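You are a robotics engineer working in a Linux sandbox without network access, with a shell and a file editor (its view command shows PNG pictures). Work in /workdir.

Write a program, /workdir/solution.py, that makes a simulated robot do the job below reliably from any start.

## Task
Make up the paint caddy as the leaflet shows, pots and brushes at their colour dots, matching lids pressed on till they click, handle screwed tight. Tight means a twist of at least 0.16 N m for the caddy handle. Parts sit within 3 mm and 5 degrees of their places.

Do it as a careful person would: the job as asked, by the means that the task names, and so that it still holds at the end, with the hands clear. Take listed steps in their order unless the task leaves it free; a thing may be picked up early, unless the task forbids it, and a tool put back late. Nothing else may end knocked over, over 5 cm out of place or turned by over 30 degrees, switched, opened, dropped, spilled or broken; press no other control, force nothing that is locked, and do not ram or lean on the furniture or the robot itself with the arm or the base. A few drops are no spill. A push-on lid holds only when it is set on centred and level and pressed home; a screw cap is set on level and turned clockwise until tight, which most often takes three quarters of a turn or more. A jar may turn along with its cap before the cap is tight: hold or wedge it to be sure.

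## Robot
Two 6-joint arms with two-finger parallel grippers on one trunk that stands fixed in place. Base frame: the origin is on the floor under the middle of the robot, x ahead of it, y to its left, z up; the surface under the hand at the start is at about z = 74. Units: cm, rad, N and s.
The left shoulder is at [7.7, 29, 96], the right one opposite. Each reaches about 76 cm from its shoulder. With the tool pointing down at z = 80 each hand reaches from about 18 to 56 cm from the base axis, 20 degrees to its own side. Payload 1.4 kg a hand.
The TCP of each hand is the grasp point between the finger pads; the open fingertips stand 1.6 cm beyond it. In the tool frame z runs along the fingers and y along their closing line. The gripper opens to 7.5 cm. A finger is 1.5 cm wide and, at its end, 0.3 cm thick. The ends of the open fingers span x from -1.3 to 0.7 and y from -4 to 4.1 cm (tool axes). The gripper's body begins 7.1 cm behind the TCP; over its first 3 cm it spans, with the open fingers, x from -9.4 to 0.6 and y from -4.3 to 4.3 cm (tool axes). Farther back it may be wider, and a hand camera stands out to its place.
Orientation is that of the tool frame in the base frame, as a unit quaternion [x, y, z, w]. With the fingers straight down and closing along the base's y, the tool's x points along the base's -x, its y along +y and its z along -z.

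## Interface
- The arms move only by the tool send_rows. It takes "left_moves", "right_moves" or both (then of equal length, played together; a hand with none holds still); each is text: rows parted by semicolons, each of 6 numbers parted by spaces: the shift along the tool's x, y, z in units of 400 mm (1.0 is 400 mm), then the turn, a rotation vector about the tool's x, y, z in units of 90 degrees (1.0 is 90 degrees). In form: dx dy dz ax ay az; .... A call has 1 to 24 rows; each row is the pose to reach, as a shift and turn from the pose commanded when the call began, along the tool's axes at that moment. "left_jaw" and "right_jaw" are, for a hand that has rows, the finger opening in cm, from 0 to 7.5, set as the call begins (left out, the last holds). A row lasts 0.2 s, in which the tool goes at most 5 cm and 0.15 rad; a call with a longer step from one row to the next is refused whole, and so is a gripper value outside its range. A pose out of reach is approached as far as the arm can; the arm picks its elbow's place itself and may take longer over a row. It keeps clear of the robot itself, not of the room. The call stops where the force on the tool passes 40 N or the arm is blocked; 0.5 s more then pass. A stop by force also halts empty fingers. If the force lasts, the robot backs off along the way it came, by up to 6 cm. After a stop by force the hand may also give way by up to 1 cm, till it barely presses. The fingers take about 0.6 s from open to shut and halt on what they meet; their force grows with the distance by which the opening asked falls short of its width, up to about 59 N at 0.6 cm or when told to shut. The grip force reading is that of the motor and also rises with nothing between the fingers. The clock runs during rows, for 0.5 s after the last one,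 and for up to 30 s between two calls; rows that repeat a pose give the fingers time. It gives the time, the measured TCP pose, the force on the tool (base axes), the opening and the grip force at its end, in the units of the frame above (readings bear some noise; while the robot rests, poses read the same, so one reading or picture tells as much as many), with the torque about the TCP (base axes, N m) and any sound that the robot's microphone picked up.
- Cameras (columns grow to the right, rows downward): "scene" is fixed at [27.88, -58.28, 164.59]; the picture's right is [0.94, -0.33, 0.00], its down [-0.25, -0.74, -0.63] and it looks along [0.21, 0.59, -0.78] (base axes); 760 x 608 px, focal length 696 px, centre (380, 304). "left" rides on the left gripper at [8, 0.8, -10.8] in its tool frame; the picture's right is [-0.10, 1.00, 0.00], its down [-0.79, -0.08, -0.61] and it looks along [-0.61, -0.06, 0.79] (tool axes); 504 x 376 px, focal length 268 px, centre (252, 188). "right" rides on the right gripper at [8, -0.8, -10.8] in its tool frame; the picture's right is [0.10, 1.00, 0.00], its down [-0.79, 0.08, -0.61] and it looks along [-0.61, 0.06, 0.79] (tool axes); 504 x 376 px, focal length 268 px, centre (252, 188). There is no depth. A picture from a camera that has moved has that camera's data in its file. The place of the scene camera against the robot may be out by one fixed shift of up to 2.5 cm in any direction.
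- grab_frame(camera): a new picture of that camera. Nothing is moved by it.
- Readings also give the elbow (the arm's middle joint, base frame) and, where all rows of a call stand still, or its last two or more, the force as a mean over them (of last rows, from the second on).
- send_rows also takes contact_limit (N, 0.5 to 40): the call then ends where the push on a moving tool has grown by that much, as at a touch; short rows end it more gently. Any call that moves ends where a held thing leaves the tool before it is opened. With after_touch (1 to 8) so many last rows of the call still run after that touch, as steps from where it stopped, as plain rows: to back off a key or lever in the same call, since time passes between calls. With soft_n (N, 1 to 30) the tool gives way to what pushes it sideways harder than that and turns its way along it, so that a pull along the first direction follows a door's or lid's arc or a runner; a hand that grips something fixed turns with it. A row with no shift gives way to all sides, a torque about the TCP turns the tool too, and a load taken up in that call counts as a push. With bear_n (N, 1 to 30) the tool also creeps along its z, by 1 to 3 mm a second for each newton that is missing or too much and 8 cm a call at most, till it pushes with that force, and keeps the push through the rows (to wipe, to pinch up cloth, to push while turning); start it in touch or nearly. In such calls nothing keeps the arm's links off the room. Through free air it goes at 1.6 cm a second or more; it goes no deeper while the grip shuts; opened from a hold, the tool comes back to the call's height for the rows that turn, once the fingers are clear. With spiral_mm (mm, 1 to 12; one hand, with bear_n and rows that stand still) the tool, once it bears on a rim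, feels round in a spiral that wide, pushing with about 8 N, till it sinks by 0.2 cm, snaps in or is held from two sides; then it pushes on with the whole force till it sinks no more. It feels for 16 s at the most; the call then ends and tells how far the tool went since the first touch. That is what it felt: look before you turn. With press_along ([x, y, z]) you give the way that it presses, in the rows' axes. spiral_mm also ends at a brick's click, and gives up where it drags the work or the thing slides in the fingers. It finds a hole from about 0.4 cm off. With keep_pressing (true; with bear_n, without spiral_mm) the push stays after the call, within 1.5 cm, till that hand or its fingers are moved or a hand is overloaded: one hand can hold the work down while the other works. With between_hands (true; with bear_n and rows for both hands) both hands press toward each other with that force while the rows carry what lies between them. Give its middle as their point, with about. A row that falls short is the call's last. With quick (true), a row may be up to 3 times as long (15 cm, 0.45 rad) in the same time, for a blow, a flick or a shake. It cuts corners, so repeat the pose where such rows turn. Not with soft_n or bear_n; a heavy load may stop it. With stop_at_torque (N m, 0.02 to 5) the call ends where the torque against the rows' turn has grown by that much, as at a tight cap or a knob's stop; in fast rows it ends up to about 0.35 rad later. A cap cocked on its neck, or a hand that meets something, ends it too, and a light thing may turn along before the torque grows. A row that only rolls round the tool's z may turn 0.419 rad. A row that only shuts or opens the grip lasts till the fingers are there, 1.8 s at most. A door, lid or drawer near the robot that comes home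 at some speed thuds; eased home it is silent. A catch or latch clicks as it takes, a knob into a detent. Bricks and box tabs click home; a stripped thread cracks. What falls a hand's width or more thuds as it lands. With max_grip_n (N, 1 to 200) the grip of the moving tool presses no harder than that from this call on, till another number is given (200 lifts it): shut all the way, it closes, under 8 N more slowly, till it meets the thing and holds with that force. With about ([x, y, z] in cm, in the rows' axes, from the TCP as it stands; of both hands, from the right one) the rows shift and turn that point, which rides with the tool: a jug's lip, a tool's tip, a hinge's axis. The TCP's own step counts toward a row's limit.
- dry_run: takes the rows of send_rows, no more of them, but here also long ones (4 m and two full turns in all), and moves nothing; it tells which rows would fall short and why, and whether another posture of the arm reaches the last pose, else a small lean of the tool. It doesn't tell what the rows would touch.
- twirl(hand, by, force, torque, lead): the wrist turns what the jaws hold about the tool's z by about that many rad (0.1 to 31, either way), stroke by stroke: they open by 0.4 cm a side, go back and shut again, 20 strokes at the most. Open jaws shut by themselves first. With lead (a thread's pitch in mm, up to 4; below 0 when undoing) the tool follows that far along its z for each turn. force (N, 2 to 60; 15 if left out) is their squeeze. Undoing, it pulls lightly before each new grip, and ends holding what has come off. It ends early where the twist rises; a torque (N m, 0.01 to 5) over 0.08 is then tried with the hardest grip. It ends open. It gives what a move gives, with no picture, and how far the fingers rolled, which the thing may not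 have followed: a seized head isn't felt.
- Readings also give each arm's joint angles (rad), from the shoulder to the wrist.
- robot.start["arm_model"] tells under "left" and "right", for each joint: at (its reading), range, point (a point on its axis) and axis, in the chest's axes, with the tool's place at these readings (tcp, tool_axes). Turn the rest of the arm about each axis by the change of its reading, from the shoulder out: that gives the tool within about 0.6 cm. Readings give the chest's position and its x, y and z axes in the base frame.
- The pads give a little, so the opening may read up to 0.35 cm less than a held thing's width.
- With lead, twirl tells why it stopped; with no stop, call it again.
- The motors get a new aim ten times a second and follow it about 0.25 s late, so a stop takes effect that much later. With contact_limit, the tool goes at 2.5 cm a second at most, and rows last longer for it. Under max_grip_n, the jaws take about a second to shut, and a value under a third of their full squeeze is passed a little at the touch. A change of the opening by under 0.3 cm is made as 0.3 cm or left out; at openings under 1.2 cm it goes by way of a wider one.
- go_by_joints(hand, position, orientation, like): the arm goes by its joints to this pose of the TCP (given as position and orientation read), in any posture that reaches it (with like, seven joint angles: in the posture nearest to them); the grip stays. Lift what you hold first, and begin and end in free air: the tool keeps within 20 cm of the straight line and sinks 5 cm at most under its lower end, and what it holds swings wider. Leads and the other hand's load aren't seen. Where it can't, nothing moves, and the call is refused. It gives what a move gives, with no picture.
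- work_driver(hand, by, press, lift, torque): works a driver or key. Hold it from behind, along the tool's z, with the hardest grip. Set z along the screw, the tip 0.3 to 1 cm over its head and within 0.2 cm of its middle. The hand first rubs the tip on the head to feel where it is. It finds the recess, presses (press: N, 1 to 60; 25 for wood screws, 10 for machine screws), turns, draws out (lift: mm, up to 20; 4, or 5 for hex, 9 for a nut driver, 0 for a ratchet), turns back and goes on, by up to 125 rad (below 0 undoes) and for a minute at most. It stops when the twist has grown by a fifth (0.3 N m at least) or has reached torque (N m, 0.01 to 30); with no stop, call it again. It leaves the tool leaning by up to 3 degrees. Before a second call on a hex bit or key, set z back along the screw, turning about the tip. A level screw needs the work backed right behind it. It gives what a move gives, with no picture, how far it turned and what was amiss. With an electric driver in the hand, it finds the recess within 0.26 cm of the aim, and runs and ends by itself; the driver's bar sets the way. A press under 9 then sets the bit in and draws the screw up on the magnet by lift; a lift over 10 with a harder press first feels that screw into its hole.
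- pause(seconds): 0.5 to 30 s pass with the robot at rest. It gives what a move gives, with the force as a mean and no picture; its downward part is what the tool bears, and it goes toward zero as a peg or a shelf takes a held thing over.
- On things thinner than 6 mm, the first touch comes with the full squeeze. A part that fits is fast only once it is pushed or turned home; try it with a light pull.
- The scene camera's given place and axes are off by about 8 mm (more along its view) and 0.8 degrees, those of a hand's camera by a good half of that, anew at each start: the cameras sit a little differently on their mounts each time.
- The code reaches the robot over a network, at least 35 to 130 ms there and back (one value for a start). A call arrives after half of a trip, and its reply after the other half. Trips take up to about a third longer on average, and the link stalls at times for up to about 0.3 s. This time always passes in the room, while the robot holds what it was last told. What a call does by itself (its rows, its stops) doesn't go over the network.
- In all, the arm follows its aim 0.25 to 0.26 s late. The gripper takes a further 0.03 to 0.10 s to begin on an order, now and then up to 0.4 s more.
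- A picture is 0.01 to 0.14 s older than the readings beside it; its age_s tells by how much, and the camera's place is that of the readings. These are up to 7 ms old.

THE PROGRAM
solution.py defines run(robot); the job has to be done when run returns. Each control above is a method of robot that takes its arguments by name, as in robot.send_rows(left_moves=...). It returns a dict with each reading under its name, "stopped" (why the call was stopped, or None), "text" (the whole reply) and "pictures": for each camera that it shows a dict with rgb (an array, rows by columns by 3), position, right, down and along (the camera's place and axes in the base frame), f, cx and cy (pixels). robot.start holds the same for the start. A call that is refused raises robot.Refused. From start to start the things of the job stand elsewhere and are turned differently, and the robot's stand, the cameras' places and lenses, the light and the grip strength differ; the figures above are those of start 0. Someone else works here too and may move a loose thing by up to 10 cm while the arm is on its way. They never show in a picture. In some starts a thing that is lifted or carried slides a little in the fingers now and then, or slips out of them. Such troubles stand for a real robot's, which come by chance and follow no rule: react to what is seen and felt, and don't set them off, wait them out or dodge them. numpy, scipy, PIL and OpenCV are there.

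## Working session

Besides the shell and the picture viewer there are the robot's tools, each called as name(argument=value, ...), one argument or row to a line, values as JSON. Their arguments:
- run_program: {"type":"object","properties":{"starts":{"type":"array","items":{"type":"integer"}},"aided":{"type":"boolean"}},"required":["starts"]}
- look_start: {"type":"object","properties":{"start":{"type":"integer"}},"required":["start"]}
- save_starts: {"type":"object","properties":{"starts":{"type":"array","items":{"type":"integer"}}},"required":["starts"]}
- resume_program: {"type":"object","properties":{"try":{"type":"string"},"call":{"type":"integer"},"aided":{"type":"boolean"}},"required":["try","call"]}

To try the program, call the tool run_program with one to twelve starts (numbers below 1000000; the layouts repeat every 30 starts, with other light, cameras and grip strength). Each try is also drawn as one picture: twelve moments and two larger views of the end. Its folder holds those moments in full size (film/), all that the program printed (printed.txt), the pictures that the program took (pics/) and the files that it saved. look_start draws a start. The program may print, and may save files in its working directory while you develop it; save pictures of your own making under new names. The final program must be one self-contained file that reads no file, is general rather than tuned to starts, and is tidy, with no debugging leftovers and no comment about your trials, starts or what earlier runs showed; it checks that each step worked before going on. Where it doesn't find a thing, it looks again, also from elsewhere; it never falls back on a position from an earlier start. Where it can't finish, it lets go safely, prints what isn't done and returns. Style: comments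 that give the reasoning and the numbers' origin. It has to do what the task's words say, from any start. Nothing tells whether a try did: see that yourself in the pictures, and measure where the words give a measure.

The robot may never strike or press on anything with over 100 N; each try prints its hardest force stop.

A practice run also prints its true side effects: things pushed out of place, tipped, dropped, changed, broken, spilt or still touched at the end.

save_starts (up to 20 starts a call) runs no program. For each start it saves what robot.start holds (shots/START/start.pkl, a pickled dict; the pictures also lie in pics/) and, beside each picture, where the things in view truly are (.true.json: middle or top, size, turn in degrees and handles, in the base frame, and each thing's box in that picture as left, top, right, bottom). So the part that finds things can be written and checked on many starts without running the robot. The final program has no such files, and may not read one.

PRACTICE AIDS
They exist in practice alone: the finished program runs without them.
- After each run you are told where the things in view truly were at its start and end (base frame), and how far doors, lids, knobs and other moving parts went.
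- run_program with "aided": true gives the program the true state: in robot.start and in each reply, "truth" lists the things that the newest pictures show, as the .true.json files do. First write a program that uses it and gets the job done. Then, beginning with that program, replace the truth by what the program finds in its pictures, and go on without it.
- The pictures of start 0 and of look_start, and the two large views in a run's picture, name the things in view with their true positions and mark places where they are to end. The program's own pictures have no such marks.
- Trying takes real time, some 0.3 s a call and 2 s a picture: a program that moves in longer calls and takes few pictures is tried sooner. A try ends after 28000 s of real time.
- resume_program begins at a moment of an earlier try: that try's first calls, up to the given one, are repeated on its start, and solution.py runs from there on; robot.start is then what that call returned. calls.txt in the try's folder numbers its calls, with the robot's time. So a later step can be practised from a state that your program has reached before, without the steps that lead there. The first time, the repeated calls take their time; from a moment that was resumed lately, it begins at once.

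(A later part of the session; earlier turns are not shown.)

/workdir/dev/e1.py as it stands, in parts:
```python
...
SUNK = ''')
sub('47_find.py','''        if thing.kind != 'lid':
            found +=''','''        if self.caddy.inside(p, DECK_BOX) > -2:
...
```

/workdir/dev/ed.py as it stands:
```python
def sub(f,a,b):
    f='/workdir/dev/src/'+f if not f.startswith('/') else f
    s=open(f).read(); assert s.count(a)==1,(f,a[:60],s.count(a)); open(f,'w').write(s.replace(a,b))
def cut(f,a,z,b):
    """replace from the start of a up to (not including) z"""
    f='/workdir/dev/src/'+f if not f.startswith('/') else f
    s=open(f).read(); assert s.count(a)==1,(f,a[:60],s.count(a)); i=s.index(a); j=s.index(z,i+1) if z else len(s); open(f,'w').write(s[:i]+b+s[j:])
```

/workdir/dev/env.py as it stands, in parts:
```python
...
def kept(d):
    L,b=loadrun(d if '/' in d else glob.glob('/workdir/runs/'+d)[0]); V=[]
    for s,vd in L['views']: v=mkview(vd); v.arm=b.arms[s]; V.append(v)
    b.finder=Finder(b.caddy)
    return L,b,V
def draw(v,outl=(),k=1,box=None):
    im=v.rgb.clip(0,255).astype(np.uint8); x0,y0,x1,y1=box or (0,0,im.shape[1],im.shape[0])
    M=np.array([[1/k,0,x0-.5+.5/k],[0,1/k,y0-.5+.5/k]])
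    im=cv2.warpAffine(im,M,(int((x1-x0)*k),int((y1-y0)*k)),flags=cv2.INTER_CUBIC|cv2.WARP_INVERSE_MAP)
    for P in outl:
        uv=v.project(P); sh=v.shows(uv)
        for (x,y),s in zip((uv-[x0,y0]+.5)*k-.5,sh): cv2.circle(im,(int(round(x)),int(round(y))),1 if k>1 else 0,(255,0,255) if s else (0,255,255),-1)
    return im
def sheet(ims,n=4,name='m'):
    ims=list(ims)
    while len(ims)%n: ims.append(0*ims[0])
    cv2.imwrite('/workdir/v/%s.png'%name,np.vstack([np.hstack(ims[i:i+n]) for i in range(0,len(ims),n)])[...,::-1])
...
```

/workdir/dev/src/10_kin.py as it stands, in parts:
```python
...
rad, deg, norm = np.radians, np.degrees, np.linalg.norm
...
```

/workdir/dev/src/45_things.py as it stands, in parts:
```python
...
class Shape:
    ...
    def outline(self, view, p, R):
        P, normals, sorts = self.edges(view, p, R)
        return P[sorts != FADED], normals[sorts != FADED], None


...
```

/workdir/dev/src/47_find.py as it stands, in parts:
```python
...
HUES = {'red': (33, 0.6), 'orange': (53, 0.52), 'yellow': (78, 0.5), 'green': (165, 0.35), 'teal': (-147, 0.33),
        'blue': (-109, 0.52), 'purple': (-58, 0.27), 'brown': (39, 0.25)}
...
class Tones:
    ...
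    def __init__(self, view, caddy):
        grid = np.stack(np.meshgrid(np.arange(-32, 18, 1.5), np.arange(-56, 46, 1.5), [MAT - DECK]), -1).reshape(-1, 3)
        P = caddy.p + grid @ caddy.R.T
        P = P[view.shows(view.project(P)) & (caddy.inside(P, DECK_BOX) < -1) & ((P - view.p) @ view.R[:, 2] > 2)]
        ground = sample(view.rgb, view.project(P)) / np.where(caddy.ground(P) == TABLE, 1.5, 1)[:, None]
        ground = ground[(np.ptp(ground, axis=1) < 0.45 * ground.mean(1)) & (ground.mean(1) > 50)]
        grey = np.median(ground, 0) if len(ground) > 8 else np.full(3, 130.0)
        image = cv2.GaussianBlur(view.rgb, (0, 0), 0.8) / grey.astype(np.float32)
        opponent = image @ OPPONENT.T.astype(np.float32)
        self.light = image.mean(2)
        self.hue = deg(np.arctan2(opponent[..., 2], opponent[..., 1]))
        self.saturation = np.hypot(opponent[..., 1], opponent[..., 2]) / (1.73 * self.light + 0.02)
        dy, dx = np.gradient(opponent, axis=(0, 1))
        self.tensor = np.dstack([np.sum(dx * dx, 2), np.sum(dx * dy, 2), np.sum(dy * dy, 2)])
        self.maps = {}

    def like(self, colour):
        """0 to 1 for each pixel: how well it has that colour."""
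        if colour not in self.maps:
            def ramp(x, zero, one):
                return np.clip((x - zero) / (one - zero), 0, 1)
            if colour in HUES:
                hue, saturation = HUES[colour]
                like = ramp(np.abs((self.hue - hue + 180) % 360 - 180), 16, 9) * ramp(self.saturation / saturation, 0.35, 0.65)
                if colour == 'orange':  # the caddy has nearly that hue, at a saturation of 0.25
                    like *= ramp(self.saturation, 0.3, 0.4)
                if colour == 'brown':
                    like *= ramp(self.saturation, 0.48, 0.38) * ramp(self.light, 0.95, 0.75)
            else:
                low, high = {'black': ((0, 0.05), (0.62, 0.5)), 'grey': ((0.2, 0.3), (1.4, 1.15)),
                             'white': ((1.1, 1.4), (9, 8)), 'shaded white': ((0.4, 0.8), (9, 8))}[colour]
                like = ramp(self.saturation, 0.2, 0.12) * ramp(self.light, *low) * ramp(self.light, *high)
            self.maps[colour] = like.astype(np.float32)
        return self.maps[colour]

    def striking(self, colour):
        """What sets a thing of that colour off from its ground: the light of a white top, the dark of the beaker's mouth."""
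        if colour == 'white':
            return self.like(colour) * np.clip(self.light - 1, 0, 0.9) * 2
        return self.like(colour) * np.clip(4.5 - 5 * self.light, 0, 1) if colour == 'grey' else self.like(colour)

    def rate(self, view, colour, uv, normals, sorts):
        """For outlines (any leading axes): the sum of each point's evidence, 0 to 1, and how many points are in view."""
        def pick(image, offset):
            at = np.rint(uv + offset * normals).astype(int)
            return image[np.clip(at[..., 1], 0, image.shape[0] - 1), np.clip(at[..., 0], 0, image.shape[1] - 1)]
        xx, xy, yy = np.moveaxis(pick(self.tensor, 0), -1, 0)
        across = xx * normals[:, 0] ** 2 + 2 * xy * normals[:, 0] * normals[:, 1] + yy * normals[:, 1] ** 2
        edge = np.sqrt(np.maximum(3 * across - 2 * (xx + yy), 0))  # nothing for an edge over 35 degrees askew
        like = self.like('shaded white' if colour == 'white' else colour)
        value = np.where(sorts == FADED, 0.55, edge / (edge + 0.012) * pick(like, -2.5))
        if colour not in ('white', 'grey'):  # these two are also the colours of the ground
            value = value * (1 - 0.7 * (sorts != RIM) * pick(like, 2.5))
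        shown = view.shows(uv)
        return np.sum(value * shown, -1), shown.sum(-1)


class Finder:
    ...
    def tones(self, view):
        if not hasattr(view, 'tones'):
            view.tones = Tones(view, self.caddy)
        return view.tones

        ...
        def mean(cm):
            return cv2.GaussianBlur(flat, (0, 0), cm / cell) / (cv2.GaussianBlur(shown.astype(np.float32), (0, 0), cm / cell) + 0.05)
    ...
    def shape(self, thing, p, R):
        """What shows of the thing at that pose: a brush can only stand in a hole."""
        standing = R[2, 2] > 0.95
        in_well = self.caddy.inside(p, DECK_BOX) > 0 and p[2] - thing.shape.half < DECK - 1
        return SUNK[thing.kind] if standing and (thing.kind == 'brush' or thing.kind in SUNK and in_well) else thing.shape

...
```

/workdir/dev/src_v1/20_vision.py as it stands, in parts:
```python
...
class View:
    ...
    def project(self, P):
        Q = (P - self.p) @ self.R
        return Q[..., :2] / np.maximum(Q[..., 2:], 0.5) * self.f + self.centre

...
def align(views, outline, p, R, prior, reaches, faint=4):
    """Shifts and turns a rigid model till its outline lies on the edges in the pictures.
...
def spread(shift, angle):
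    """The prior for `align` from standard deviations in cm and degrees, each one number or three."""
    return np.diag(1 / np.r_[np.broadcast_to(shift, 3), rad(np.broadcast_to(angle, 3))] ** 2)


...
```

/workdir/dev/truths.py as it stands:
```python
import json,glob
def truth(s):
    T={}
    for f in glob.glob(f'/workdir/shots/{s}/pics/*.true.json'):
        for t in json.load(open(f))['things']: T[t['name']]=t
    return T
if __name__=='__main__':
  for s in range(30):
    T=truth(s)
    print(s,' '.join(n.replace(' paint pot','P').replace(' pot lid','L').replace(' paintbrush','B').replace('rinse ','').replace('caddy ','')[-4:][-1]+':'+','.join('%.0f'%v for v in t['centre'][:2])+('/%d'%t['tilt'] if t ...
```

```bash
cd /workdir/dev; cat src/80_skills.py src/85_job.py; cat env.py ed.py
```

```text
# ---------------------------------------------------------------- handling

class Hands(Bench):
    """Picking up, carrying and putting in."""

    def rests(self, thing, away=()):
        """Poses on free, flat ground where the thing can be set down to be taken anew, well clear of the things `away`."""
        caddy, size = self.caddy, thing.size
        P = np.array(list(itertools.product(np.arange(27, 60, 3.0), np.arange(-48, 58, 3.0), [0.0])))
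        P[:, 2] = caddy.ground(P)
        others = [o for o in self.fixtures() + self.standing([thing]) if not getattr(o, 'ground', False)]
        room = np.min([o.distance(P + UP) for o in others] + [norm(P - o.p, axis=1) - 12 for o in away]
                      + [-caddy.inside(P, DECK_BOX), np.abs(caddy.inside(P, MAT_BOX)) + 1.5], 0)
        spots = []
        for p in P[np.argsort(-room)][:np.sum(room > size + 2)]:
            if all(norm(p - spot) > 9 for spot in spots):
                spots.append(p)
        poses = []
        if thing.kind in ('pot', 'lid', 'beaker'):
            poses += [(p + thing.shape.half * UP, np.eye(3)) for p in spots]
        if thing.R[2, 2] < 0.7 or not poses:
            poses += [(p + height * UP, R) for p in spots for height, R in thing.lying(12)]
        return poses

    def pick(self, arm, thing, lean, azimuth):
        """Takes the thing and lifts it; False if a close look shows that the grasp has to be chosen anew."""
        grip, held = GRIPS[thing.kind], in_hand(thing, np.array(lean))

        def tool():
            R = thing.R @ aim(azimuth, lean)
            return thing.p - R @ held[0], R
        p, R = tool()
        self.travel(arm, arm.path(p + 5 * way_out(R), R), min(grip.width + OPENING + 1, 7.5))
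        view = self.look(arm)
        self.review(view, thing)
        if not self.confirm(view, thing) or any(t.lost and norm(t.p - thing.p) < 16 for t in self.standing()):
            return False
        p, R = tool()
        tips = p + np.vstack([finger(side, grip.width)[:4] for side in (-1, 1)]) @ R.T
        height = np.min(tips[:, 2] - self.caddy.ground(tips))
        p = p + max(0.2 - height, 0) * UP
        arm.move(arm.line(p + 1.5 * way_out(R), R), jaw=grip.width + OPENING)
        arm.move(arm.line(p, R))
        arm.trim(np.zeros(3), p, 0.12, 2)
        if height < 0.35:  # a flat thing: the ground sets the height better than the arm can
            arm.press(np.tile(arm.path(p - 0.3 * UP, R), (3, 1)), np.array(grip.pad), -1.0 * UP)
        at = arm.pose()[0] - p
        arm.grip(0, max_grip_n=grip.force)
        arm.send([arm.command] * 3)
        if DEBUG: print('  at', at, 'gap', arm.gap, arm.reply[arm.side + '_gripper_force'])
        p, R = arm.pose()
        if not grip.width - 0.5 < arm.gap < grip.width + 0.3:
            gap, thing.lost = arm.gap, True
            self.withdraw(arm, grip.width + OPENING)
            raise Trouble('the fingers shut to %.1f cm, not on the %s' % (gap, thing.name))
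        thing.held, arm.load = ((R.T @ (thing.p - p)) * [1, 0, 1], held[1]), thing
        thing.views, thing.barren, thing.placed = [], [], False
        arm.move(arm.line(p + grip.lift * UP, R))
        self.feel(arm, self.look(arm))
        return True

    def holds(self, arm):
        return arm.gap > GRIPS[arm.load.kind].width - 0.55

    def feel(self, arm, view):
        """Measures how the load lies in the fingers, from the hand's own picture."""
        thing = arm.load
        if not self.holds(arm):
            raise Trouble('the %s is no longer in the fingers' % thing.name)
        views = [view.seen_from(*view.tool)]
        (p, R), prior = thing.held, spread((0.5, 0.1, 0.5), (3, 8, 3))
        fit = align(views, thing.shape.outline, p, R, prior, (4, 3, 2, 2))
        if fit.matched < 0.85 * fit.visible:
            # It may have slid along the pads, or turned between them.
            pad = np.array(GRIPS[thing.kind].pad)
            starts = [(pad + rot('y', rad(angle)) @ (p - pad) + slide * R[:, 2], rot('y', rad(angle)) @ R)
                      for angle in (0, -7, 7, -16, 16) for slide in (0, -0.4, 0.3)]
            fit = max([fit] + [align(views, thing.shape.outline, *start, prior, (7, 5, 3, 2, 2)) for start in starts],
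                      key=lambda fit: fit.matched / (fit.visible + 10))
        if DEBUG: print('  held', fit.matched, fit.visible, (fit.p - thing.held[0]).round(2), deg(rotvec(fit.R @ thing.held[1].T)).round(1))
        thing.held = fit.p, fit.R

    def facing(self, arm, p, R, tilt=0):
        """The axes R, spun about their z so that the arm can best hold its load there as it now lies in the fingers."""
        thing = arm.load
        cost = postures(arm, thing, p, R, [part[None] for part in thing.held], self.fixtures() + self.standing(), tilt)[0]
        if not np.isfinite(cost.min()):
            raise Trouble('the %s cannot be put there as it lies in the fingers' % thing.name)
        return R @ rot('z', rad(AZIMUTHS[cost.argmin()]))

    def withdraw(self, arm, jaw):
        arm.relax()
        arm.grip(jaw)
        arm.send([arm.command] * 2)
        p, R = arm.pose()
        arm.move(arm.line(p + 4 * way_out(R), R))

    def let_go(self, arm):
        thing = arm.load
        thing.p, thing.R = arm.load_pose()
        arm.load = thing.held = None
        self.withdraw(arm, GRIPS[thing.kind].width + 1.1)

    def set_down(self, arm, p, R):
        thing, rest = arm.load, (p, R)
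        R = self.facing(arm, p, R)
        self.travel(arm, arm.path(*arm.tool_for(p + 3 * UP, R)))
        self.feel(arm, self.look(arm))
        tcp, axes = arm.tool_for(p, R)
        tips = tcp + finger(1, arm.gap)[:4] @ axes.T
        p = p + max(self.caddy.ground(p) - tips[:, 2].min(), 0) * UP  # the fingertips may meet the ground first
        arm.move(arm.line(*arm.tool_for(p + 0.5 * UP, R)))
        arm.press(arm.line(*arm.tool_for(p - 0.1 * UP, R), 0.3), thing.held[0], -1.5 * UP)
        if DEBUG: print('  down', (arm.load_pose()[0] - p).round(2))
        self.let_go(arm)
        thing.p, thing.R = np.r_[thing.p[:2], rest[0][2]], rest[1]

    # -- into the caddy

    def sink(self, arm, radius):
        """Puts a flat-bottomed round thing into a well that is hardly wider: leaning, so that its near edge dips in
        first, is drawn back to the well's wall, and centres it there as it is righted."""
        thing = arm.load
        r, half, tilt, depth = thing.shape.radius, thing.shape.half, TILTS[thing.kind], 1.4
        R = self.facing(arm, self.caddy.at(thing.home, DECK + half - depth), self.caddy.R, tilt)
        ahead, edge = R[:, 0], np.array([-r, 0, -half])

        def tool(caddy, inside, height, lean):
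            axes = R @ rot('y', -rad(lean))
            return arm.tool_for(caddy.at(thing.home, DECK + height) + (inside - radius) * ahead - axes @ edge, axes)
        self.travel(arm, arm.path(*tool(self.caddy, 0.4, 3, tilt)))
        view = self.look(arm)
        self.feel(arm, view)
        caddy, point = view.caddy, thing.held[0] + thing.held[1] @ edge
        arm.move(arm.line(*tool(caddy, 0.4, 0.5, tilt)))
        arm.trim(point, caddy.at(thing.home) + (0.4 - radius) * ahead, 0.1)

        def where():
            p, axes = arm.load_pose()
            at = (p + axes @ edge - caddy.at(thing.home)) @ R + [radius, 0, 0]
            return at.round(2), deg(rotvec(R.T @ axes)).round(1)
        if DEBUG: print('  over', *where())
        for steps, down, back in ((((0.4, 0.2, tilt), (0.4, -0.1, tilt), (0.4, -0.3, tilt)), 1.5, 0),
                                  (((0.3, -0.35, tilt), (0.2, -0.4, tilt), (0.1, -0.5, tilt), (0.1, -0.6, tilt)), 2.5, 1.5),
                                  (((0.1, -0.7, 0.7 * tilt), (0.1, -0.8, 0.4 * tilt), (0.05, -1.0, 0), (0.05, -depth, 0)), 2.5, 0.5)):
            arm.press(np.array([arm.path(*tool(caddy, *step)) for step in steps]), point, -down * UP - back * ahead)
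        if DEBUG: print('  in', *where())
        if arm.load_pose()[0][2] - half > caddy.p[2] - depth + 0.4:
            raise Trouble('the %s did not go into its well' % thing.name)

    def cap(self, arm):
        """Sets the lid on its pot, centred and level, and presses it, harder each time, till it is heard to snap."""
        lid = arm.load
        R = self.facing(arm, self.caddy.at(lid.home, SEAT['lid']), self.caddy.R)

        def tool(caddy, height):
            return arm.tool_for(caddy.at(lid.home, SEAT['lid'] + height), R)
        self.travel(arm, arm.path(*tool(self.caddy, 2.8)))
        view = self.look(arm)
        self.feel(arm, view)
        caddy, point = view.caddy, lid.held[0]

        def where():
            p, axes = arm.load_pose()
            return ((p - caddy.at(lid.home, SEAT['lid'])) @ R).round(2), deg(rotvec(R.T @ axes)).round(1), np.round(arm.reply[arm.side + '_force'])
        arm.move(arm.line(*tool(caddy, 1.2)))
        arm.trim(point, caddy.at(lid.home), 0.06)
        if DEBUG: print('  over', *where())
        arm.heard = ''
        for force, heights in ((1, (0.8, 0.5, 0.2, 0.2)), (3, (0.1, 0, 0))):
            arm.press(np.array([arm.path(*tool(caddy, height)) for height in heights]), point, -force * UP)
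        if DEBUG: print('  on', *where())
        for force in (13, 19):
            ramp = np.r_[np.linspace(3, force, 6)[1:], force, force, force, np.linspace(force, 3, 4)[1:]]
            arm.press(np.tile(arm.path(*tool(caddy, -0.2)), (len(ramp), 1)), point, -ramp[:, None] * UP)
            if DEBUG: print('  pressed', force, *where(), 'snap' in arm.heard)
            if 'snap' in arm.heard or 'click' in arm.heard:
                return
        raise Trouble('the %s did not click' % lid.name)

    def watch(self, arm, sides):
        """Has the other hand measure the load against the caddy, from one or two sides. The load's place in the fingers
        is set to suit, which takes up the errors of the holding arm's model."""
        thing, other = arm.load, self.other(arm)
        p, R = arm.load_pose()
        foot = p - R[:, 2] * thing.shape.half
        views = [view for swing in sides
                 for view in self.peek(other, foot, 24, 52, swing, 7.5, self.known() + self.other_arm(other))]
        if not views:
            raise Trouble('the %s cannot be watched' % thing.name)
        views = [view.covered([hull for t in self.known() if norm((t.p - view.p)[:2]) < norm((p - view.p)[:2]) for hull in t.hulls()])
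                 .seen_from(view.caddy.p, view.caddy.R) for view in views]
        p, R = self.caddy.local(p), self.caddy.R.T @ R
        starts = [0 * UP] + list(ring(0.5, 4)) + [0.6 * UP, -0.6 * UP, -1.2 * UP]
        fit = max((align(views, thing.shape.outline, p + shift, R, spread(0.5, 3), (7, 5, 3, 2, 2)) for shift in starts),
                  key=lambda fit: fit.matched - 10 * norm(fit.p - p))
        if DEBUG: print('  watched', len(views), fit.matched, fit.visible, fit.p - p, deg(rotvec(fit.R @ R.T)), [(fit.p - v.p).round(0) for v in views], 'mid', fit.p - np.r_[thing.home, 0]); tell(self, thing)
        if fit.matched < max(40, 0.5 * fit.visible):
            raise Trouble('the %s is not seen where it should be' % thing.name)
        tcp, axes = arm.pose()
        thing.held = axes.T @ (self.caddy.p + self.caddy.R @ fit.p - tcp), axes.T @ self.caddy.R @ fit.R

    def stick(self, arm, top, least):
        """Brings the foot of a slim thing down on its place, which begins at the height `top`, till it is `least` cm in."""
        thing = arm.load
        half = thing.shape.half
        R = self.facing(arm, self.caddy.at(thing.home, SEAT[thing.kind]), self.caddy.R)

        def tool(height, shift=0 * UP):
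            return arm.tool_for(self.caddy.at(thing.home, top + height + half) + R @ shift, R)

        def foot():
            p, axes = arm.load_pose()
            return (p - half * axes[:, 2] - self.caddy.at(thing.home, top)) @ R
        self.travel(arm, arm.path(*tool(2.5)))
        self.feel(arm, self.look(arm))
        arm.move(arm.line(*tool(1.5)))
        self.watch(arm, (-35, 35))
        point = thing.held[0] - half * thing.held[1][:, 2]
        for shift in np.vstack([0 * UP, ring(0.2, 4)[[0, 2, 1, 3]]]):
            arm.move(arm.line(*tool(0.5, shift)))
            arm.trim(point, self.caddy.at(thing.home) + R @ shift, 0.05)
            if DEBUG: print('  over', foot(), deg(rotvec(R.T @ arm.load_pose()[1])))
            for heights, force in (((0.3, 0.1, -0.1, -0.3), 0.7), ((-0.5, -0.7, -0.9, -0.9), 1.5)):
                arm.press(np.array([arm.path(*tool(height, shift)) for height in heights]), point, -force * UP)
                if DEBUG: print('  in', foot(), np.round(arm.reply[arm.side + '_force']))
            if foot()[2] < -least:
                return tool, point, foot
            arm.relax()
        raise Trouble('the %s did not go into its place' % thing.name)

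    def plant(self, arm):
        """Stands a brush in its hole and takes it down to the bottom."""
        brush = arm.load
        tool, point, foot = self.stick(arm, DECK, 0.5)
        bottom = SEAT['brush'] - brush.shape.half - DECK
        for heights in np.array_split(np.arange(-1, bottom - 0.3, -0.25), 2):
            arm.press(np.array([arm.path(*tool(height)) for height in heights]), point, -2 * UP)
            if DEBUG: print('  in', foot(), np.round(arm.reply[arm.side + '_force']))
        if foot()[2] > bottom + 0.7:
            raise Trouble('the %s sticks in its hole' % brush.name)

    def screw(self, arm):
        """Sets the handle on its stud and turns it clockwise, stroke by stroke, till it is tight."""
        handle = arm.load
        tool, point, foot = self.stick(arm, DECK + 1.3, 0.4)
        tcp, axes = arm.pose()
        stud = self.caddy.at(STUD, SEAT['handle'] + 0.25)
        middle, R = arm.load_pose()
        start = np.arctan2(R[1, 0], R[0, 0])
        angles = np.arange(120, -121, -2.5)
        R = rot('z', start + rad(angles)) @ handle.held[1].T
        q = arm.readings_for(stud - R @ handle.held[0], R)
        free = (arm.kin.margin(q) > 0.08) & (clearance(arm, q, hand_balls(arm, 4.6, False), self.obstacles(arm)) > 0.8)
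        now = len(angles) // 2
        stretch = np.flatnonzero(ndimage.label(free | (angles == 0))[0] == ndimage.label(free | (angles == 0))[0][now])
        first, last = max(stretch[0], now - 24), min(stretch[-1], now + 24)
        if DEBUG: print('  range', angles[stretch[[0, -1]]])
        turned, after = 0, 0
        arm.grip(0, max_grip_n=SQUEEZE)
        while turned < 2400:
            while now < last:
                some = q[now + 1:min(now + STEP, last) + 1]
                arm.heard = ''
                arm.press(some, point, -(3 if turned < 360 else 1) * UP)
                now, turned = now + len(some), turned + 2.5 * len(some)
                R = arm.load_pose()[1]
                lag = (deg(np.arctan2(R[1, 0], R[0, 0]) - start) - angles[now] + 180) % 360 - 180
                print('  turn', turned, angles[now], foot(), np.round(arm.reply[arm.side + '_force']), arm.reply[arm.side + '_moment'], 'lag %.1f' % lag, arm.gap, [l for l in arm.heard.split('\n') if 'heard' in l] or '')
                after += arm.reply[arm.side + '_moment'][2] > 0.3
                if after > 8: return
            self.look(self.other(arm)); tell(self, handle)
            arm.relax()
            arm.grip(4.6)
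            arm.send([arm.command] * 2)
            arm.move(q[first:now][::-3])
            arm.move(q[first:first + 1])
            now = first
            arm.grip(0, max_grip_n=SQUEEZE)
            arm.send([arm.command] * 3)
SQUEEZE, STEP = 20, 6


# ---------------------------------------------------------------- the job

class Job(Hands):
    """The leaflet's steps in their order, each one checked, and tried again where it did not work."""

    def goal(self, thing):
        return self.caddy.at(thing.home, SEAT[thing.kind] + (0.7 if thing.kind in TILTS else 0)), self.caddy.R

    def way(self, thing, failures=0, without=(), away=()):
        return plan(list(self.arms.values()), thing, self.goal(thing), self.fixtures() + self.standing([thing, *without]),
                    lambda: self.rests(thing, away), failures, bool(away))

    def next_hop(self, thing, failures):
        """The thing to take next and how: this one or, if others are in its way, the first of the fewest that must go."""
        hop = self.way(thing, failures)
        if hop:
            return thing, hop
        near = sorted((t for t in self.standing([thing]) if not t.placed and norm(t.p - thing.p) < 25), key=lambda t: norm(t.p - thing.p))
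        for count in (1, 2, 3):
            ways = [(blockers, self.way(thing, failures, blockers)) for blockers in itertools.combinations(near[:4], count)]
            for blockers, _ in sorted((way for way in ways if way[1]), key=lambda way: way[1].cost):
                for blocker in blockers:
                    hop = self.way(blocker, failures, away=[thing])
                    if hop:
                        return blocker, hop
        raise Trouble('there is no way to take the %s' % thing.name)

    def in_place(self, views, thing):
        """Whether the pictures show it in its place; None if they show too little of that place."""
        views = [view.seen_from(view.caddy.p - self.caddy.p, np.eye(3)) for view in views]
        seat, others = self.caddy.at(thing.home, SEAT[thing.kind]), [t for t in self.known([thing]) if t.home != thing.home]
        views = self.finder.seeing(views, seat, others)
        fit = align(views, self.finder.shape(thing, seat, np.eye(3)).outline, seat, np.eye(3), spread((0.15, 0.15, 0.4), 2), (6, 4, 3, 2))
        rating = self.finder.rating(views, thing, fit.p, fit.R)
        if DEBUG: print('  in place?', thing.name, fit.matched, fit.visible, '%.2f' % rating, fit.p - seat, fit.R[:, 2]); tell(self, thing)
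        if fit.visible < 25:
            return None
        return rating > 0.3 and fit.matched > 0.5 * fit.visible and norm(fit.p - seat) < 0.45

    def put_in(self, arm):
        thing = arm.load
        if thing.kind in TILTS:
            self.sink(arm, dict(CIRCLE[:2] for CIRCLE in CIRCLES)[thing.home])
        else:
            {'lid': self.cap, 'brush': self.plant, 'handle': self.screw}[thing.kind](arm)
        self.let_go(arm)
        self.seat(thing)
        seen = self.in_place([self.look(self.other(arm) if thing.kind in ('brush', 'handle') else arm)], thing)
        if not seen:
            self.park(self.other(arm))
            views = [view for swing in (-30, 30) for view in self.peek(arm, thing.p + UP, 26, 50, swing, 7.5)]
            seen = self.in_place(views, thing)
        if seen is False:
            thing.placed, thing.lost = False, True
            raise Trouble('the %s is not seen in its place' % thing.name)

    def recover(self):
        """After trouble: frees the hands from whatever they touch, and notes what has left the fingers."""
        for arm in self.arms.values():
            arm.read(self.robot.pause(seconds=1))
            if arm.load and not self.holds(arm):
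                thing = arm.load
                thing.p, thing.R = arm.load_pose()
                arm.load, thing.held, thing.lost = None, None, True
            p, R = arm.pose()
            if clearance(arm, arm.q, hand_balls(arm, arm.gap), self.obstacles(arm)) < 1.5:
                try:
                    arm.relax()
                    arm.move(arm.line(p + 3 * UP, R))
                except Trouble as why:
                    print(why)

    def deliver(self, thing):
        """Works at one thing till it is in its place."""
        failures = misses = 0
        for _ in range(30):
            if thing.placed or failures > 9:
                break
            try:
                arm = next((arm for arm in self.arms.values() if arm.load), None)
                if arm and arm.load is thing and hop.rest is None and misses < 3:
                    misses += 1
                    self.put_in(arm)
                elif arm:
                    self.set_aside(arm, hop.rest)
                else:
                    for lost in [thing] + [t for t in self.standing([thing]) if t.lost]:
                        if lost.lost:
                            self.search(lost)
                    taken, hop = self.next_hop(thing, failures)
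                    self.park(self.other(hop.arm))
                    misses = 0
                    self.pick(hop.arm, taken, hop.lean, hop.azimuth)
            except Trouble as why:
                print(why)
                failures += 1
                self.recover()

    def set_aside(self, arm, rest):
        """Sets the load down at `rest` or, failing that, at the nearest rest that suits the way it lies in the fingers."""
        thing = arm.load
        self.loads()
        for pose in [rest] * bool(rest) + sorted(self.rests(thing), key=lambda pose: norm(pose[0] - thing.p)):
            try:
                self.facing(arm, *pose)
            except Trouble:
                continue
            return self.set_down(arm, *pose)
        raise Trouble('there is no place to set the %s down' % thing.name)

    def work(self, kinds=('pot', 'lid', 'beaker', 'brush', 'handle')):
        self.survey()
        for kind in kinds:
            # The far row first, and of the brushes the one in the middle of the caddy: so nothing has to be reached over.
            for thing in sorted((t for t in self.things.values() if t.kind == kind), key=lambda t: (-t.home[0], t.home[1] * (1 if kind == 'pot' else -1))):
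                self.deliver(thing)
                if DEBUG: print('==', thing.name, thing.placed, 'clock %.0f' % self.arms['left'].robot.log[-1]['r']['clock'])
        for arm in self.arms.values():
            self.park(arm)
import sys,glob,pickle,time,json
for f in sorted(glob.glob('/workdir/dev/src/[1-8]*.py')): exec(compile(open(f).read(),f,'exec'))
from truths import truth
np.set_printoptions(precision=2,suppress=True,linewidth=200)
DEBUG=0
class Rb:
    def __init__(s,st): s.start=st
def mkview(d):
    v=View.__new__(View); v.__dict__.update(d); v.rgb=v.rgb.astype(np.float32); return v
def loadrun(d):
    L=pickle.load(open(d+'/log.pkl','rb')); b=Bench(Rb(L['start']))
    b.caddy=Caddy(L['caddy'][0][:2],rotvec(L['caddy'][1])[2])
    for s,a in b.arms.items():
        A=L['arms'][s]; a.errors=A['errors']; a.sightings=A['sightings']; a.finger_fit=Fit(*A['ff']) if A['ff'] else None
    return L,b
ORG=np.array([54.7,29.4,DECK])
def survey(d):
    st=int(d.split('start')[1]); T=truth(st); L,b=loadrun(d); X=pickle.load(open(d+'/re.pkl','rb'))
    for s,a in b.arms.items(): a.errors=X['arms'][s]['errors']; a.sightings=X['arms'][s]['sightings']
    off=T['orange paintbrush']['centre'][1]
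    for t in T.values(): t['p']=b.caddy.p+b.caddy.R@(np.array(t['centre'])-ORG-[0,off,0])
    T={n.replace('paint pot','pot').replace('pot lid','lid').replace('paintbrush','brush').replace('rinse','grey').replace('caddy','brown'):t for n,t in T.items()}
    V=[]
    for s,vd in X['V']: v=mkview(vd); v.arm=b.arms[s]; V.append(v)
    return b,V,T
RUNS=sorted(glob.glob('/workdir/runs/009*')+glob.glob('/workdir/runs/010*'))
def kept(d):
    L,b=loadrun(d if '/' in d else glob.glob('/workdir/runs/'+d)[0]); V=[]
    for s,vd in L['views']: v=mkview(vd); v.arm=b.arms[s]; V.append(v)
    b.finder=Finder(b.caddy)
    return L,b,V
def draw(v,outl=(),k=1,box=None):
    im=v.rgb.clip(0,255).astype(np.uint8); x0,y0,x1,y1=box or (0,0,im.shape[1],im.shape[0])
    M=np.array([[1/k,0,x0-.5+.5/k],[0,1/k,y0-.5+.5/k]])
    im=cv2.warpAffine(im,M,(int((x1-x0)*k),int((y1-y0)*k)),flags=cv2.INTER_CUBIC|cv2.WARP_INVERSE_MAP)
    for P in outl:
        uv=v.project(P); sh=v.shows(uv)
        for (x,y),s in zip((uv-[x0,y0]+.5)*k-.5,sh): cv2.circle(im,(int(round(x)),int(round(y))),1 if k>1 else 0,(255,0,255) if s else (0,255,255),-1)
    return im
def sheet(ims,n=4,name='m'):
    ims=list(ims)
    while len(ims)%n: ims.append(0*ims[0])
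    cv2.imwrite('/workdir/v/%s.png'%name,np.vstack([np.hstack(ims[i:i+n]) for i in range(0,len(ims),n)])[...,::-1])
def tname(n): return tuple(n.replace('paint pot','pot').replace('pot lid','lid').replace('paintbrush','brush').replace('rinse','grey').replace('caddy','brown').split()[::-1])
def truthat(L,b,call=None):
    T={}
    for r in [L['start']]+[l['r'] for l in L['log'][:call]]:
        for t in r.get('truth') or []:
            if 'block' not in t['name']: T[tname(t['name'])]=dict(t)
    off=[t for t in L['start']['truth'] if t['name']=='orange paintbrush'][0]['centre'][1]
    for t in T.values(): t['p']=b.caddy.p+b.caddy.R@(np.array(t['centre'])-ORG-[0,off,0])
    return T
def sub(f,a,b):
    f='/workdir/dev/src/'+f if not f.startswith('/') else f
    s=open(f).read(); assert s.count(a)==1,(f,a[:60],s.count(a)); open(f,'w').write(s.replace(a,b))
def cut(f,a,z,b):
    """replace from the start of a up to (not including) z"""
    f='/workdir/dev/src/'+f if not f.startswith('/') else f
    s=open(f).read(); assert s.count(a)==1,(f,a[:60],s.count(a)); i=s.index(a); j=s.index(z,i+1) if z else len(s); open(f,'w').write(s[:i]+b+s[j:])
```

```bash
cd /workdir/runs; for d in 017*; do echo $d $(ls $d | tr '\n' ' ') $(wc -l < $d/calls.txt) ; tail -n 2 $d/out.txt | cut -c1-150; tail -n 3 $d/printed.txt | cut -c1-200; done; free -m; cat /sys/fs/cgroup/memory.events /sys/fs/cgroup/memory.max /sys/fs/cgroup/memory.peak 2>/dev/null; du -sh /workdir/runs; df -h /workdir
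```

```text
017_start100 calls.txt film film.png log.pkl out.txt pics printed.txt solution.py 525
                                                                   ~~~~~~~~~~~~~~~~~~~~~~~~~~~~~~~~~~~~^^^^^^^^^
KeyError: 'clock'
017_start101 calls.txt film film.png log.pkl out.txt pics printed.txt solution.py 343
                                                                   ~~~~~~~~~~~~~~~~~~~~~~~~~~~~~~~~~~~~^^^^^^^^^
KeyError: 'clock'
017_start102 calls.txt film film.png out.txt pics printed.txt solution.py 75
  found white lid 1.01 [ -9.7  -30.21  -2.91] [0. 0. 1.]
  found grey beaker 0.82 [ 16.07 -32.67  -0.23] [-0.  0.  1.]
017_start103 calls.txt film film.png out.txt pics printed.txt solution.py 75
  found red pot 0.75 [-20.24  20.62  -2.35] [-0.   -0.01  1.  ]
  found red lid 0.97 [-18.18 -35.36  -3.86] [-0. -0.  1.]
017_start104 calls.txt film film.png out.txt pics printed.txt solution.py 75
dots [0 1 2 3 4 5] [17.67 18.63 17.   13.99 10.64 11.21]
dots [0 1 2] [13.41  1.46  1.16]
017_start105 calls.txt film film.png log.pkl out.txt pics printed.txt solution.py 107
                                                                   ~~~~~~~~~~~~~~~~~~~~~~~~~~~~~~~~~~~~^^^^^^^^^
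KeyError: 'clock'
017_start106 calls.txt film film.png log.pkl out.txt pics printed.txt solution.py 110
                                                                   ~~~~~~~~~~~~~~~~~~~~~~~~~~~~~~~~~~~~^^^^^^^^^
KeyError: 'clock'
017_start107 calls.txt film film.png log.pkl out.txt pics printed.txt solution.py 102
                                                                   ~~~~~~~~~~~~~~~~~~~~~~~~~~~~~~~~~~~~^^^^^^^^^
KeyError: 'clock'
017_start108 calls.txt film film.png log.pkl out.txt pics printed.txt solution.py 104
                                                                   ~~~~~~~~~~~~~~~~~~~~~~~~~~~~~~~~~~~~^^^^^^^^^
KeyError: 'clock'
017_start109 calls.txt film film.png log.pkl out.txt pics printed.txt solution.py 98
                                                                   ~~~~~~~~~~~~~~~~~~~~~~~~~~~~~~~~~~~~^^^^^^^^^
KeyError: 'clock'
               total        used        free      shared  buff/cache   available
Mem:            3984         351        3586          13         269        3633
Swap:              0           0           0
1.9G	/workdir/runs
Filesystem      Size  Used Avail Use% Mounted on
/dev/vda        252G  3.5G   78G   5% /
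```

```bash
cd /workdir/dev; cat > e2.py <<'EOF'
from ed import *
sub('47_find.py',"""        self.light = image.mean(2)
        self.hue = deg(np.arctan2(opponent[..., 2], opponent[..., 1]))
        self.saturation = np.hypot(opponent[..., 1], opponent[..., 2]) / (1.73 * self.light + 0.02)
        dy, dx = np.gradient(opponent, axis=(0, 1))
        self.tensor = np.dstack([np.sum(dx * dx, 2), np.sum(dx * dy, 2), np.sum(dy * dy, 2)])
        self.maps = {}
""","""        light = image.mean(2)
        hue = deg(np.arctan2(opponent[..., 2], opponent[..., 1]))
        self.channels = np.array([light, hue, np.hypot(opponent[..., 1], opponent[..., 2]) / (1.73 * light + 0.02)], np.float16)
        dy, dx = np.gradient(opponent, axis=(0, 1))
        self.tensor = np.dstack([np.sum(dx * dx, 2), np.sum(dx * dy, 2), np.sum(dy * dy, 2)]).astype(np.float16)
        self.maps = {}
""")
cut('47_find.py',"        if colour not in self.maps:","    def rate(","""        if colour not in self.maps:
            def ramp(x, zero, one):
                return np.clip((x - zero) / (one - zero), 0, 1)
            light, hue, saturation = self.channels.astype(np.float32)
            if colour in HUES:
                like = ramp(np.abs((hue - HUES[colour][0] + 180) % 360 - 180), 16, 9) * ramp(saturation / HUES[colour][1], 0.35, 0.65)
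                if colour == 'orange':  # the caddy has nearly that hue, at a saturation of 0.25
                    like *= ramp(saturation, 0.3, 0.4)
                if colour == 'brown':
                    like *= ramp(saturation, 0.48, 0.38) * ramp(light, 0.95, 0.75)
            else:
                low, high = {'black': ((0, 0.05), (0.62, 0.5)), 'grey': ((0.2, 0.3), (1.4, 1.15)),
                             'white': ((1.1, 1.4), (9, 8)), 'shaded white': ((0.4, 0.8), (9, 8))}[colour]
                like = ramp(saturation, 0.2, 0.12) * ramp(light, *low) * ramp(light, *high)
            self.maps = dict(list(self.maps.items())[-1:] + [(colour, like)])  # only two are kept, to spare memory
        return self.maps[colour]

    def striking(self, colour):
        \"\"\"What sets a thing of that colour off from its ground: the light of a white top, the dark of the beaker's mouth.\"\"\"
        light = self.channels[0].astype(np.float32)
        if colour == 'white':
            return self.like(colour) * np.clip(light - 1, 0, 0.9) * 2
        return self.like(colour) * np.clip(4.5 - 5 * light, 0, 1) if colour == 'grey' else self.like(colour)

""")
sub('47_find.py',"xx, xy, yy = np.moveaxis(pick(self.tensor, 0), -1, 0)","xx, xy, yy = np.moveaxis(pick(self.tensor, 0).astype(np.float32), -1, 0)")
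sub('85_job.py',"self.arms['left'].robot.log[-1]['r']['clock']","max(a.reply['clock'] for a in self.arms.values())")
EOF
python e2.py; cut -c1-200 /workdir/runs/017_start101/out.txt | sed -n 18,60p
cat > t37.py <<'EOF'
from env import *
L,b,V=kept('017_start101')
v=V[24]; th=b.things['handle','brown']; p,R,_,_=v.things['handle','brown']
T=b.finder.tones(v)
P=th.shape.outline(v,p,R)[0]
l=T.like('brown'); w=copy.copy(v); w.rgb=np.dstack([l*255]*3)
sheet([draw(v,[P],2),draw(w,[],2)],2)
fit=align([v],th.shape.outline,p,R,spread(.5,3),(7,5,3,2))
print(fit.matched,fit.visible)
for h in np.linspace(-5,5,11):
    u=np.rint(v.project(fit.p+h*fit.R[:,2])).astype(int); print(h,T.channels[:,u[1],u[0]])
EOF
python t37.py
```

```text
  found grey beaker 0.70 [ 12.59 -33.71  -0.24] [ 0.01 -0.01  1.  ]
  found brown handle 0.62 [ 6.4  29.19 -2.17] [0.69 0.72 0.08]
brown handle plan 8.2 left 115 40 (array([30., 18., 75.]), array([ 0.5 , -0.86,  0.06]))
  [v24 c82]  confirm 0.35 [-0.22 -0.18  0.07] [0.94 0.95 0.47]
search brown handle
  [v25 c85]  [v26 c88]  found brown handle 0.64 [ 6.38 29.18 -2.19] [0.69 0.72 0.07]
brown handle plan 8.2 left 115 40 (array([30., 18., 75.]), array([ 0.5 , -0.86,  0.06]))
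  [v27 c91]  confirm 0.37 [-0.19 -0.19  0.06] [ 0.79 -0.08  0.26]
search brown handle
  [v28 c94]  [v29 c97]  found brown handle 0.64 [ 6.4  29.18 -2.25] [0.69 0.72 0.07]
brown handle plan 8.2 left 115 40 (array([30., 18., 75.]), array([ 0.5 , -0.86,  0.06]))
  [v30 c100]  confirm 0.35 [-0.22 -0.23  0.14] [-1.37 -2.11 -0.11]
search brown handle
  [v31 c103]  [v32 c106]  found brown handle 0.64 [ 6.37 29.19 -2.13] [0.7  0.72 0.06]
brown handle plan 8.3 left 115 40 (array([30., 18., 75.]), array([ 0.5 , -0.86,  0.06]))
  [v33 c109]  confirm 0.36 [-0.12 -0.18  0.01] [-0.33 -1.58  0.54]
search brown handle
  [v34 c112]  [v35 c115]  found brown handle 0.63 [ 6.44 29.16 -2.18] [0.69 0.72 0.07]
brown handle plan 8.2 left 115 40 (array([30., 18., 75.]), array([ 0.5 , -0.86,  0.06]))
  [v36 c118]  confirm 0.36 [-0.19 -0.17  0.06] [-1.45 -2.33 -0.12]
search brown handle
  [v37 c121]  [v38 c124]  found brown handle 0.62 [ 6.4  29.17 -2.19] [0.69 0.72 0.07]
brown handle plan 8.2 left 115 40 (array([30., 18., 75.]), array([ 0.5 , -0.86,  0.06]))
  [v39 c127]  confirm 0.33 [-0.16 -0.2   0.11] [-0.09 -0.54  0.18]
search brown handle
  [v40 c130]  [v41 c133]  found brown handle 0.64 [ 6.46 29.16 -2.29] [0.68 0.73 0.09]
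brown handle plan 8.3 left 115 40 (array([30., 18., 75.]), array([ 0.5 , -0.86,  0.06]))
  [v42 c136]  confirm 0.30 [-0.26 -0.21  0.16] [ 0.29  1.02 -0.67]
search brown handle
  [v43 c139]  [v44 c142]  found brown handle 0.65 [ 6.36 29.2  -2.11] [0.69 0.72 0.06]
brown handle plan 8.2 left 115 40 (array([30., 18., 75.]), array([ 0.5 , -0.86,  0.06]))
  [v45 c145]  confirm 0.36 [-0.13 -0.23  0.02] [ 0.49 -0.53  0.42]
search brown handle
  [v46 c148]  [v47 c151]  found brown handle 0.66 [ 6.45 29.13 -2.24] [0.69 0.72 0.07]
brown handle plan 8.2 left 115 40 (array([30., 18., 75.]), array([ 0.5 , -0.86,  0.06]))
  [v48 c154]  confirm 0.33 [-0.22 -0.16  0.15] [1.06 0.84 0.02]
search brown handle
  [v49 c157]  [v50 c160]  found brown handle 0.66 [ 6.44 29.18 -2.22] [0.69 0.72 0.08]
brown handle plan 8.2 left 115 40 (array([30., 18., 75.]), array([ 0.5 , -0.86,  0.06]))
  [v51 c163]  confirm 0.32 [-0.19 -0.19  0.13] [-0.3  -0.01  0.02]
search brown handle
  [v52 c166]  [v53 c169]  found brown handle 0.64 [ 6.43 29.16 -2.16] [0.69 0.72 0.08]
brown handle plan 8.2 left 115 40 (array([30., 18., 75.]), array([ 0.5 , -0.86,  0.06]))
86 101
-5.0 [  1.35 -83.44   0.03]
-4.0 [  1.47 -87.44   0.03]
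-3.0 [ 0.35 48.7   0.01]
-2.0 [ 0.38 52.6   0.02]
-1.0 [ 0.42 47.66  0.26]
0.0 [ 0.49 45.34  0.19]
1.0 [ 0.53 42.66  0.15]
2.0 [ 0.53 41.53  0.13]
3.0 [ 0.55 41.6   0.15]
4.0 [ 0.86 40.53  0.08]
5.0 [ 0.81 42.94  0.08]
```

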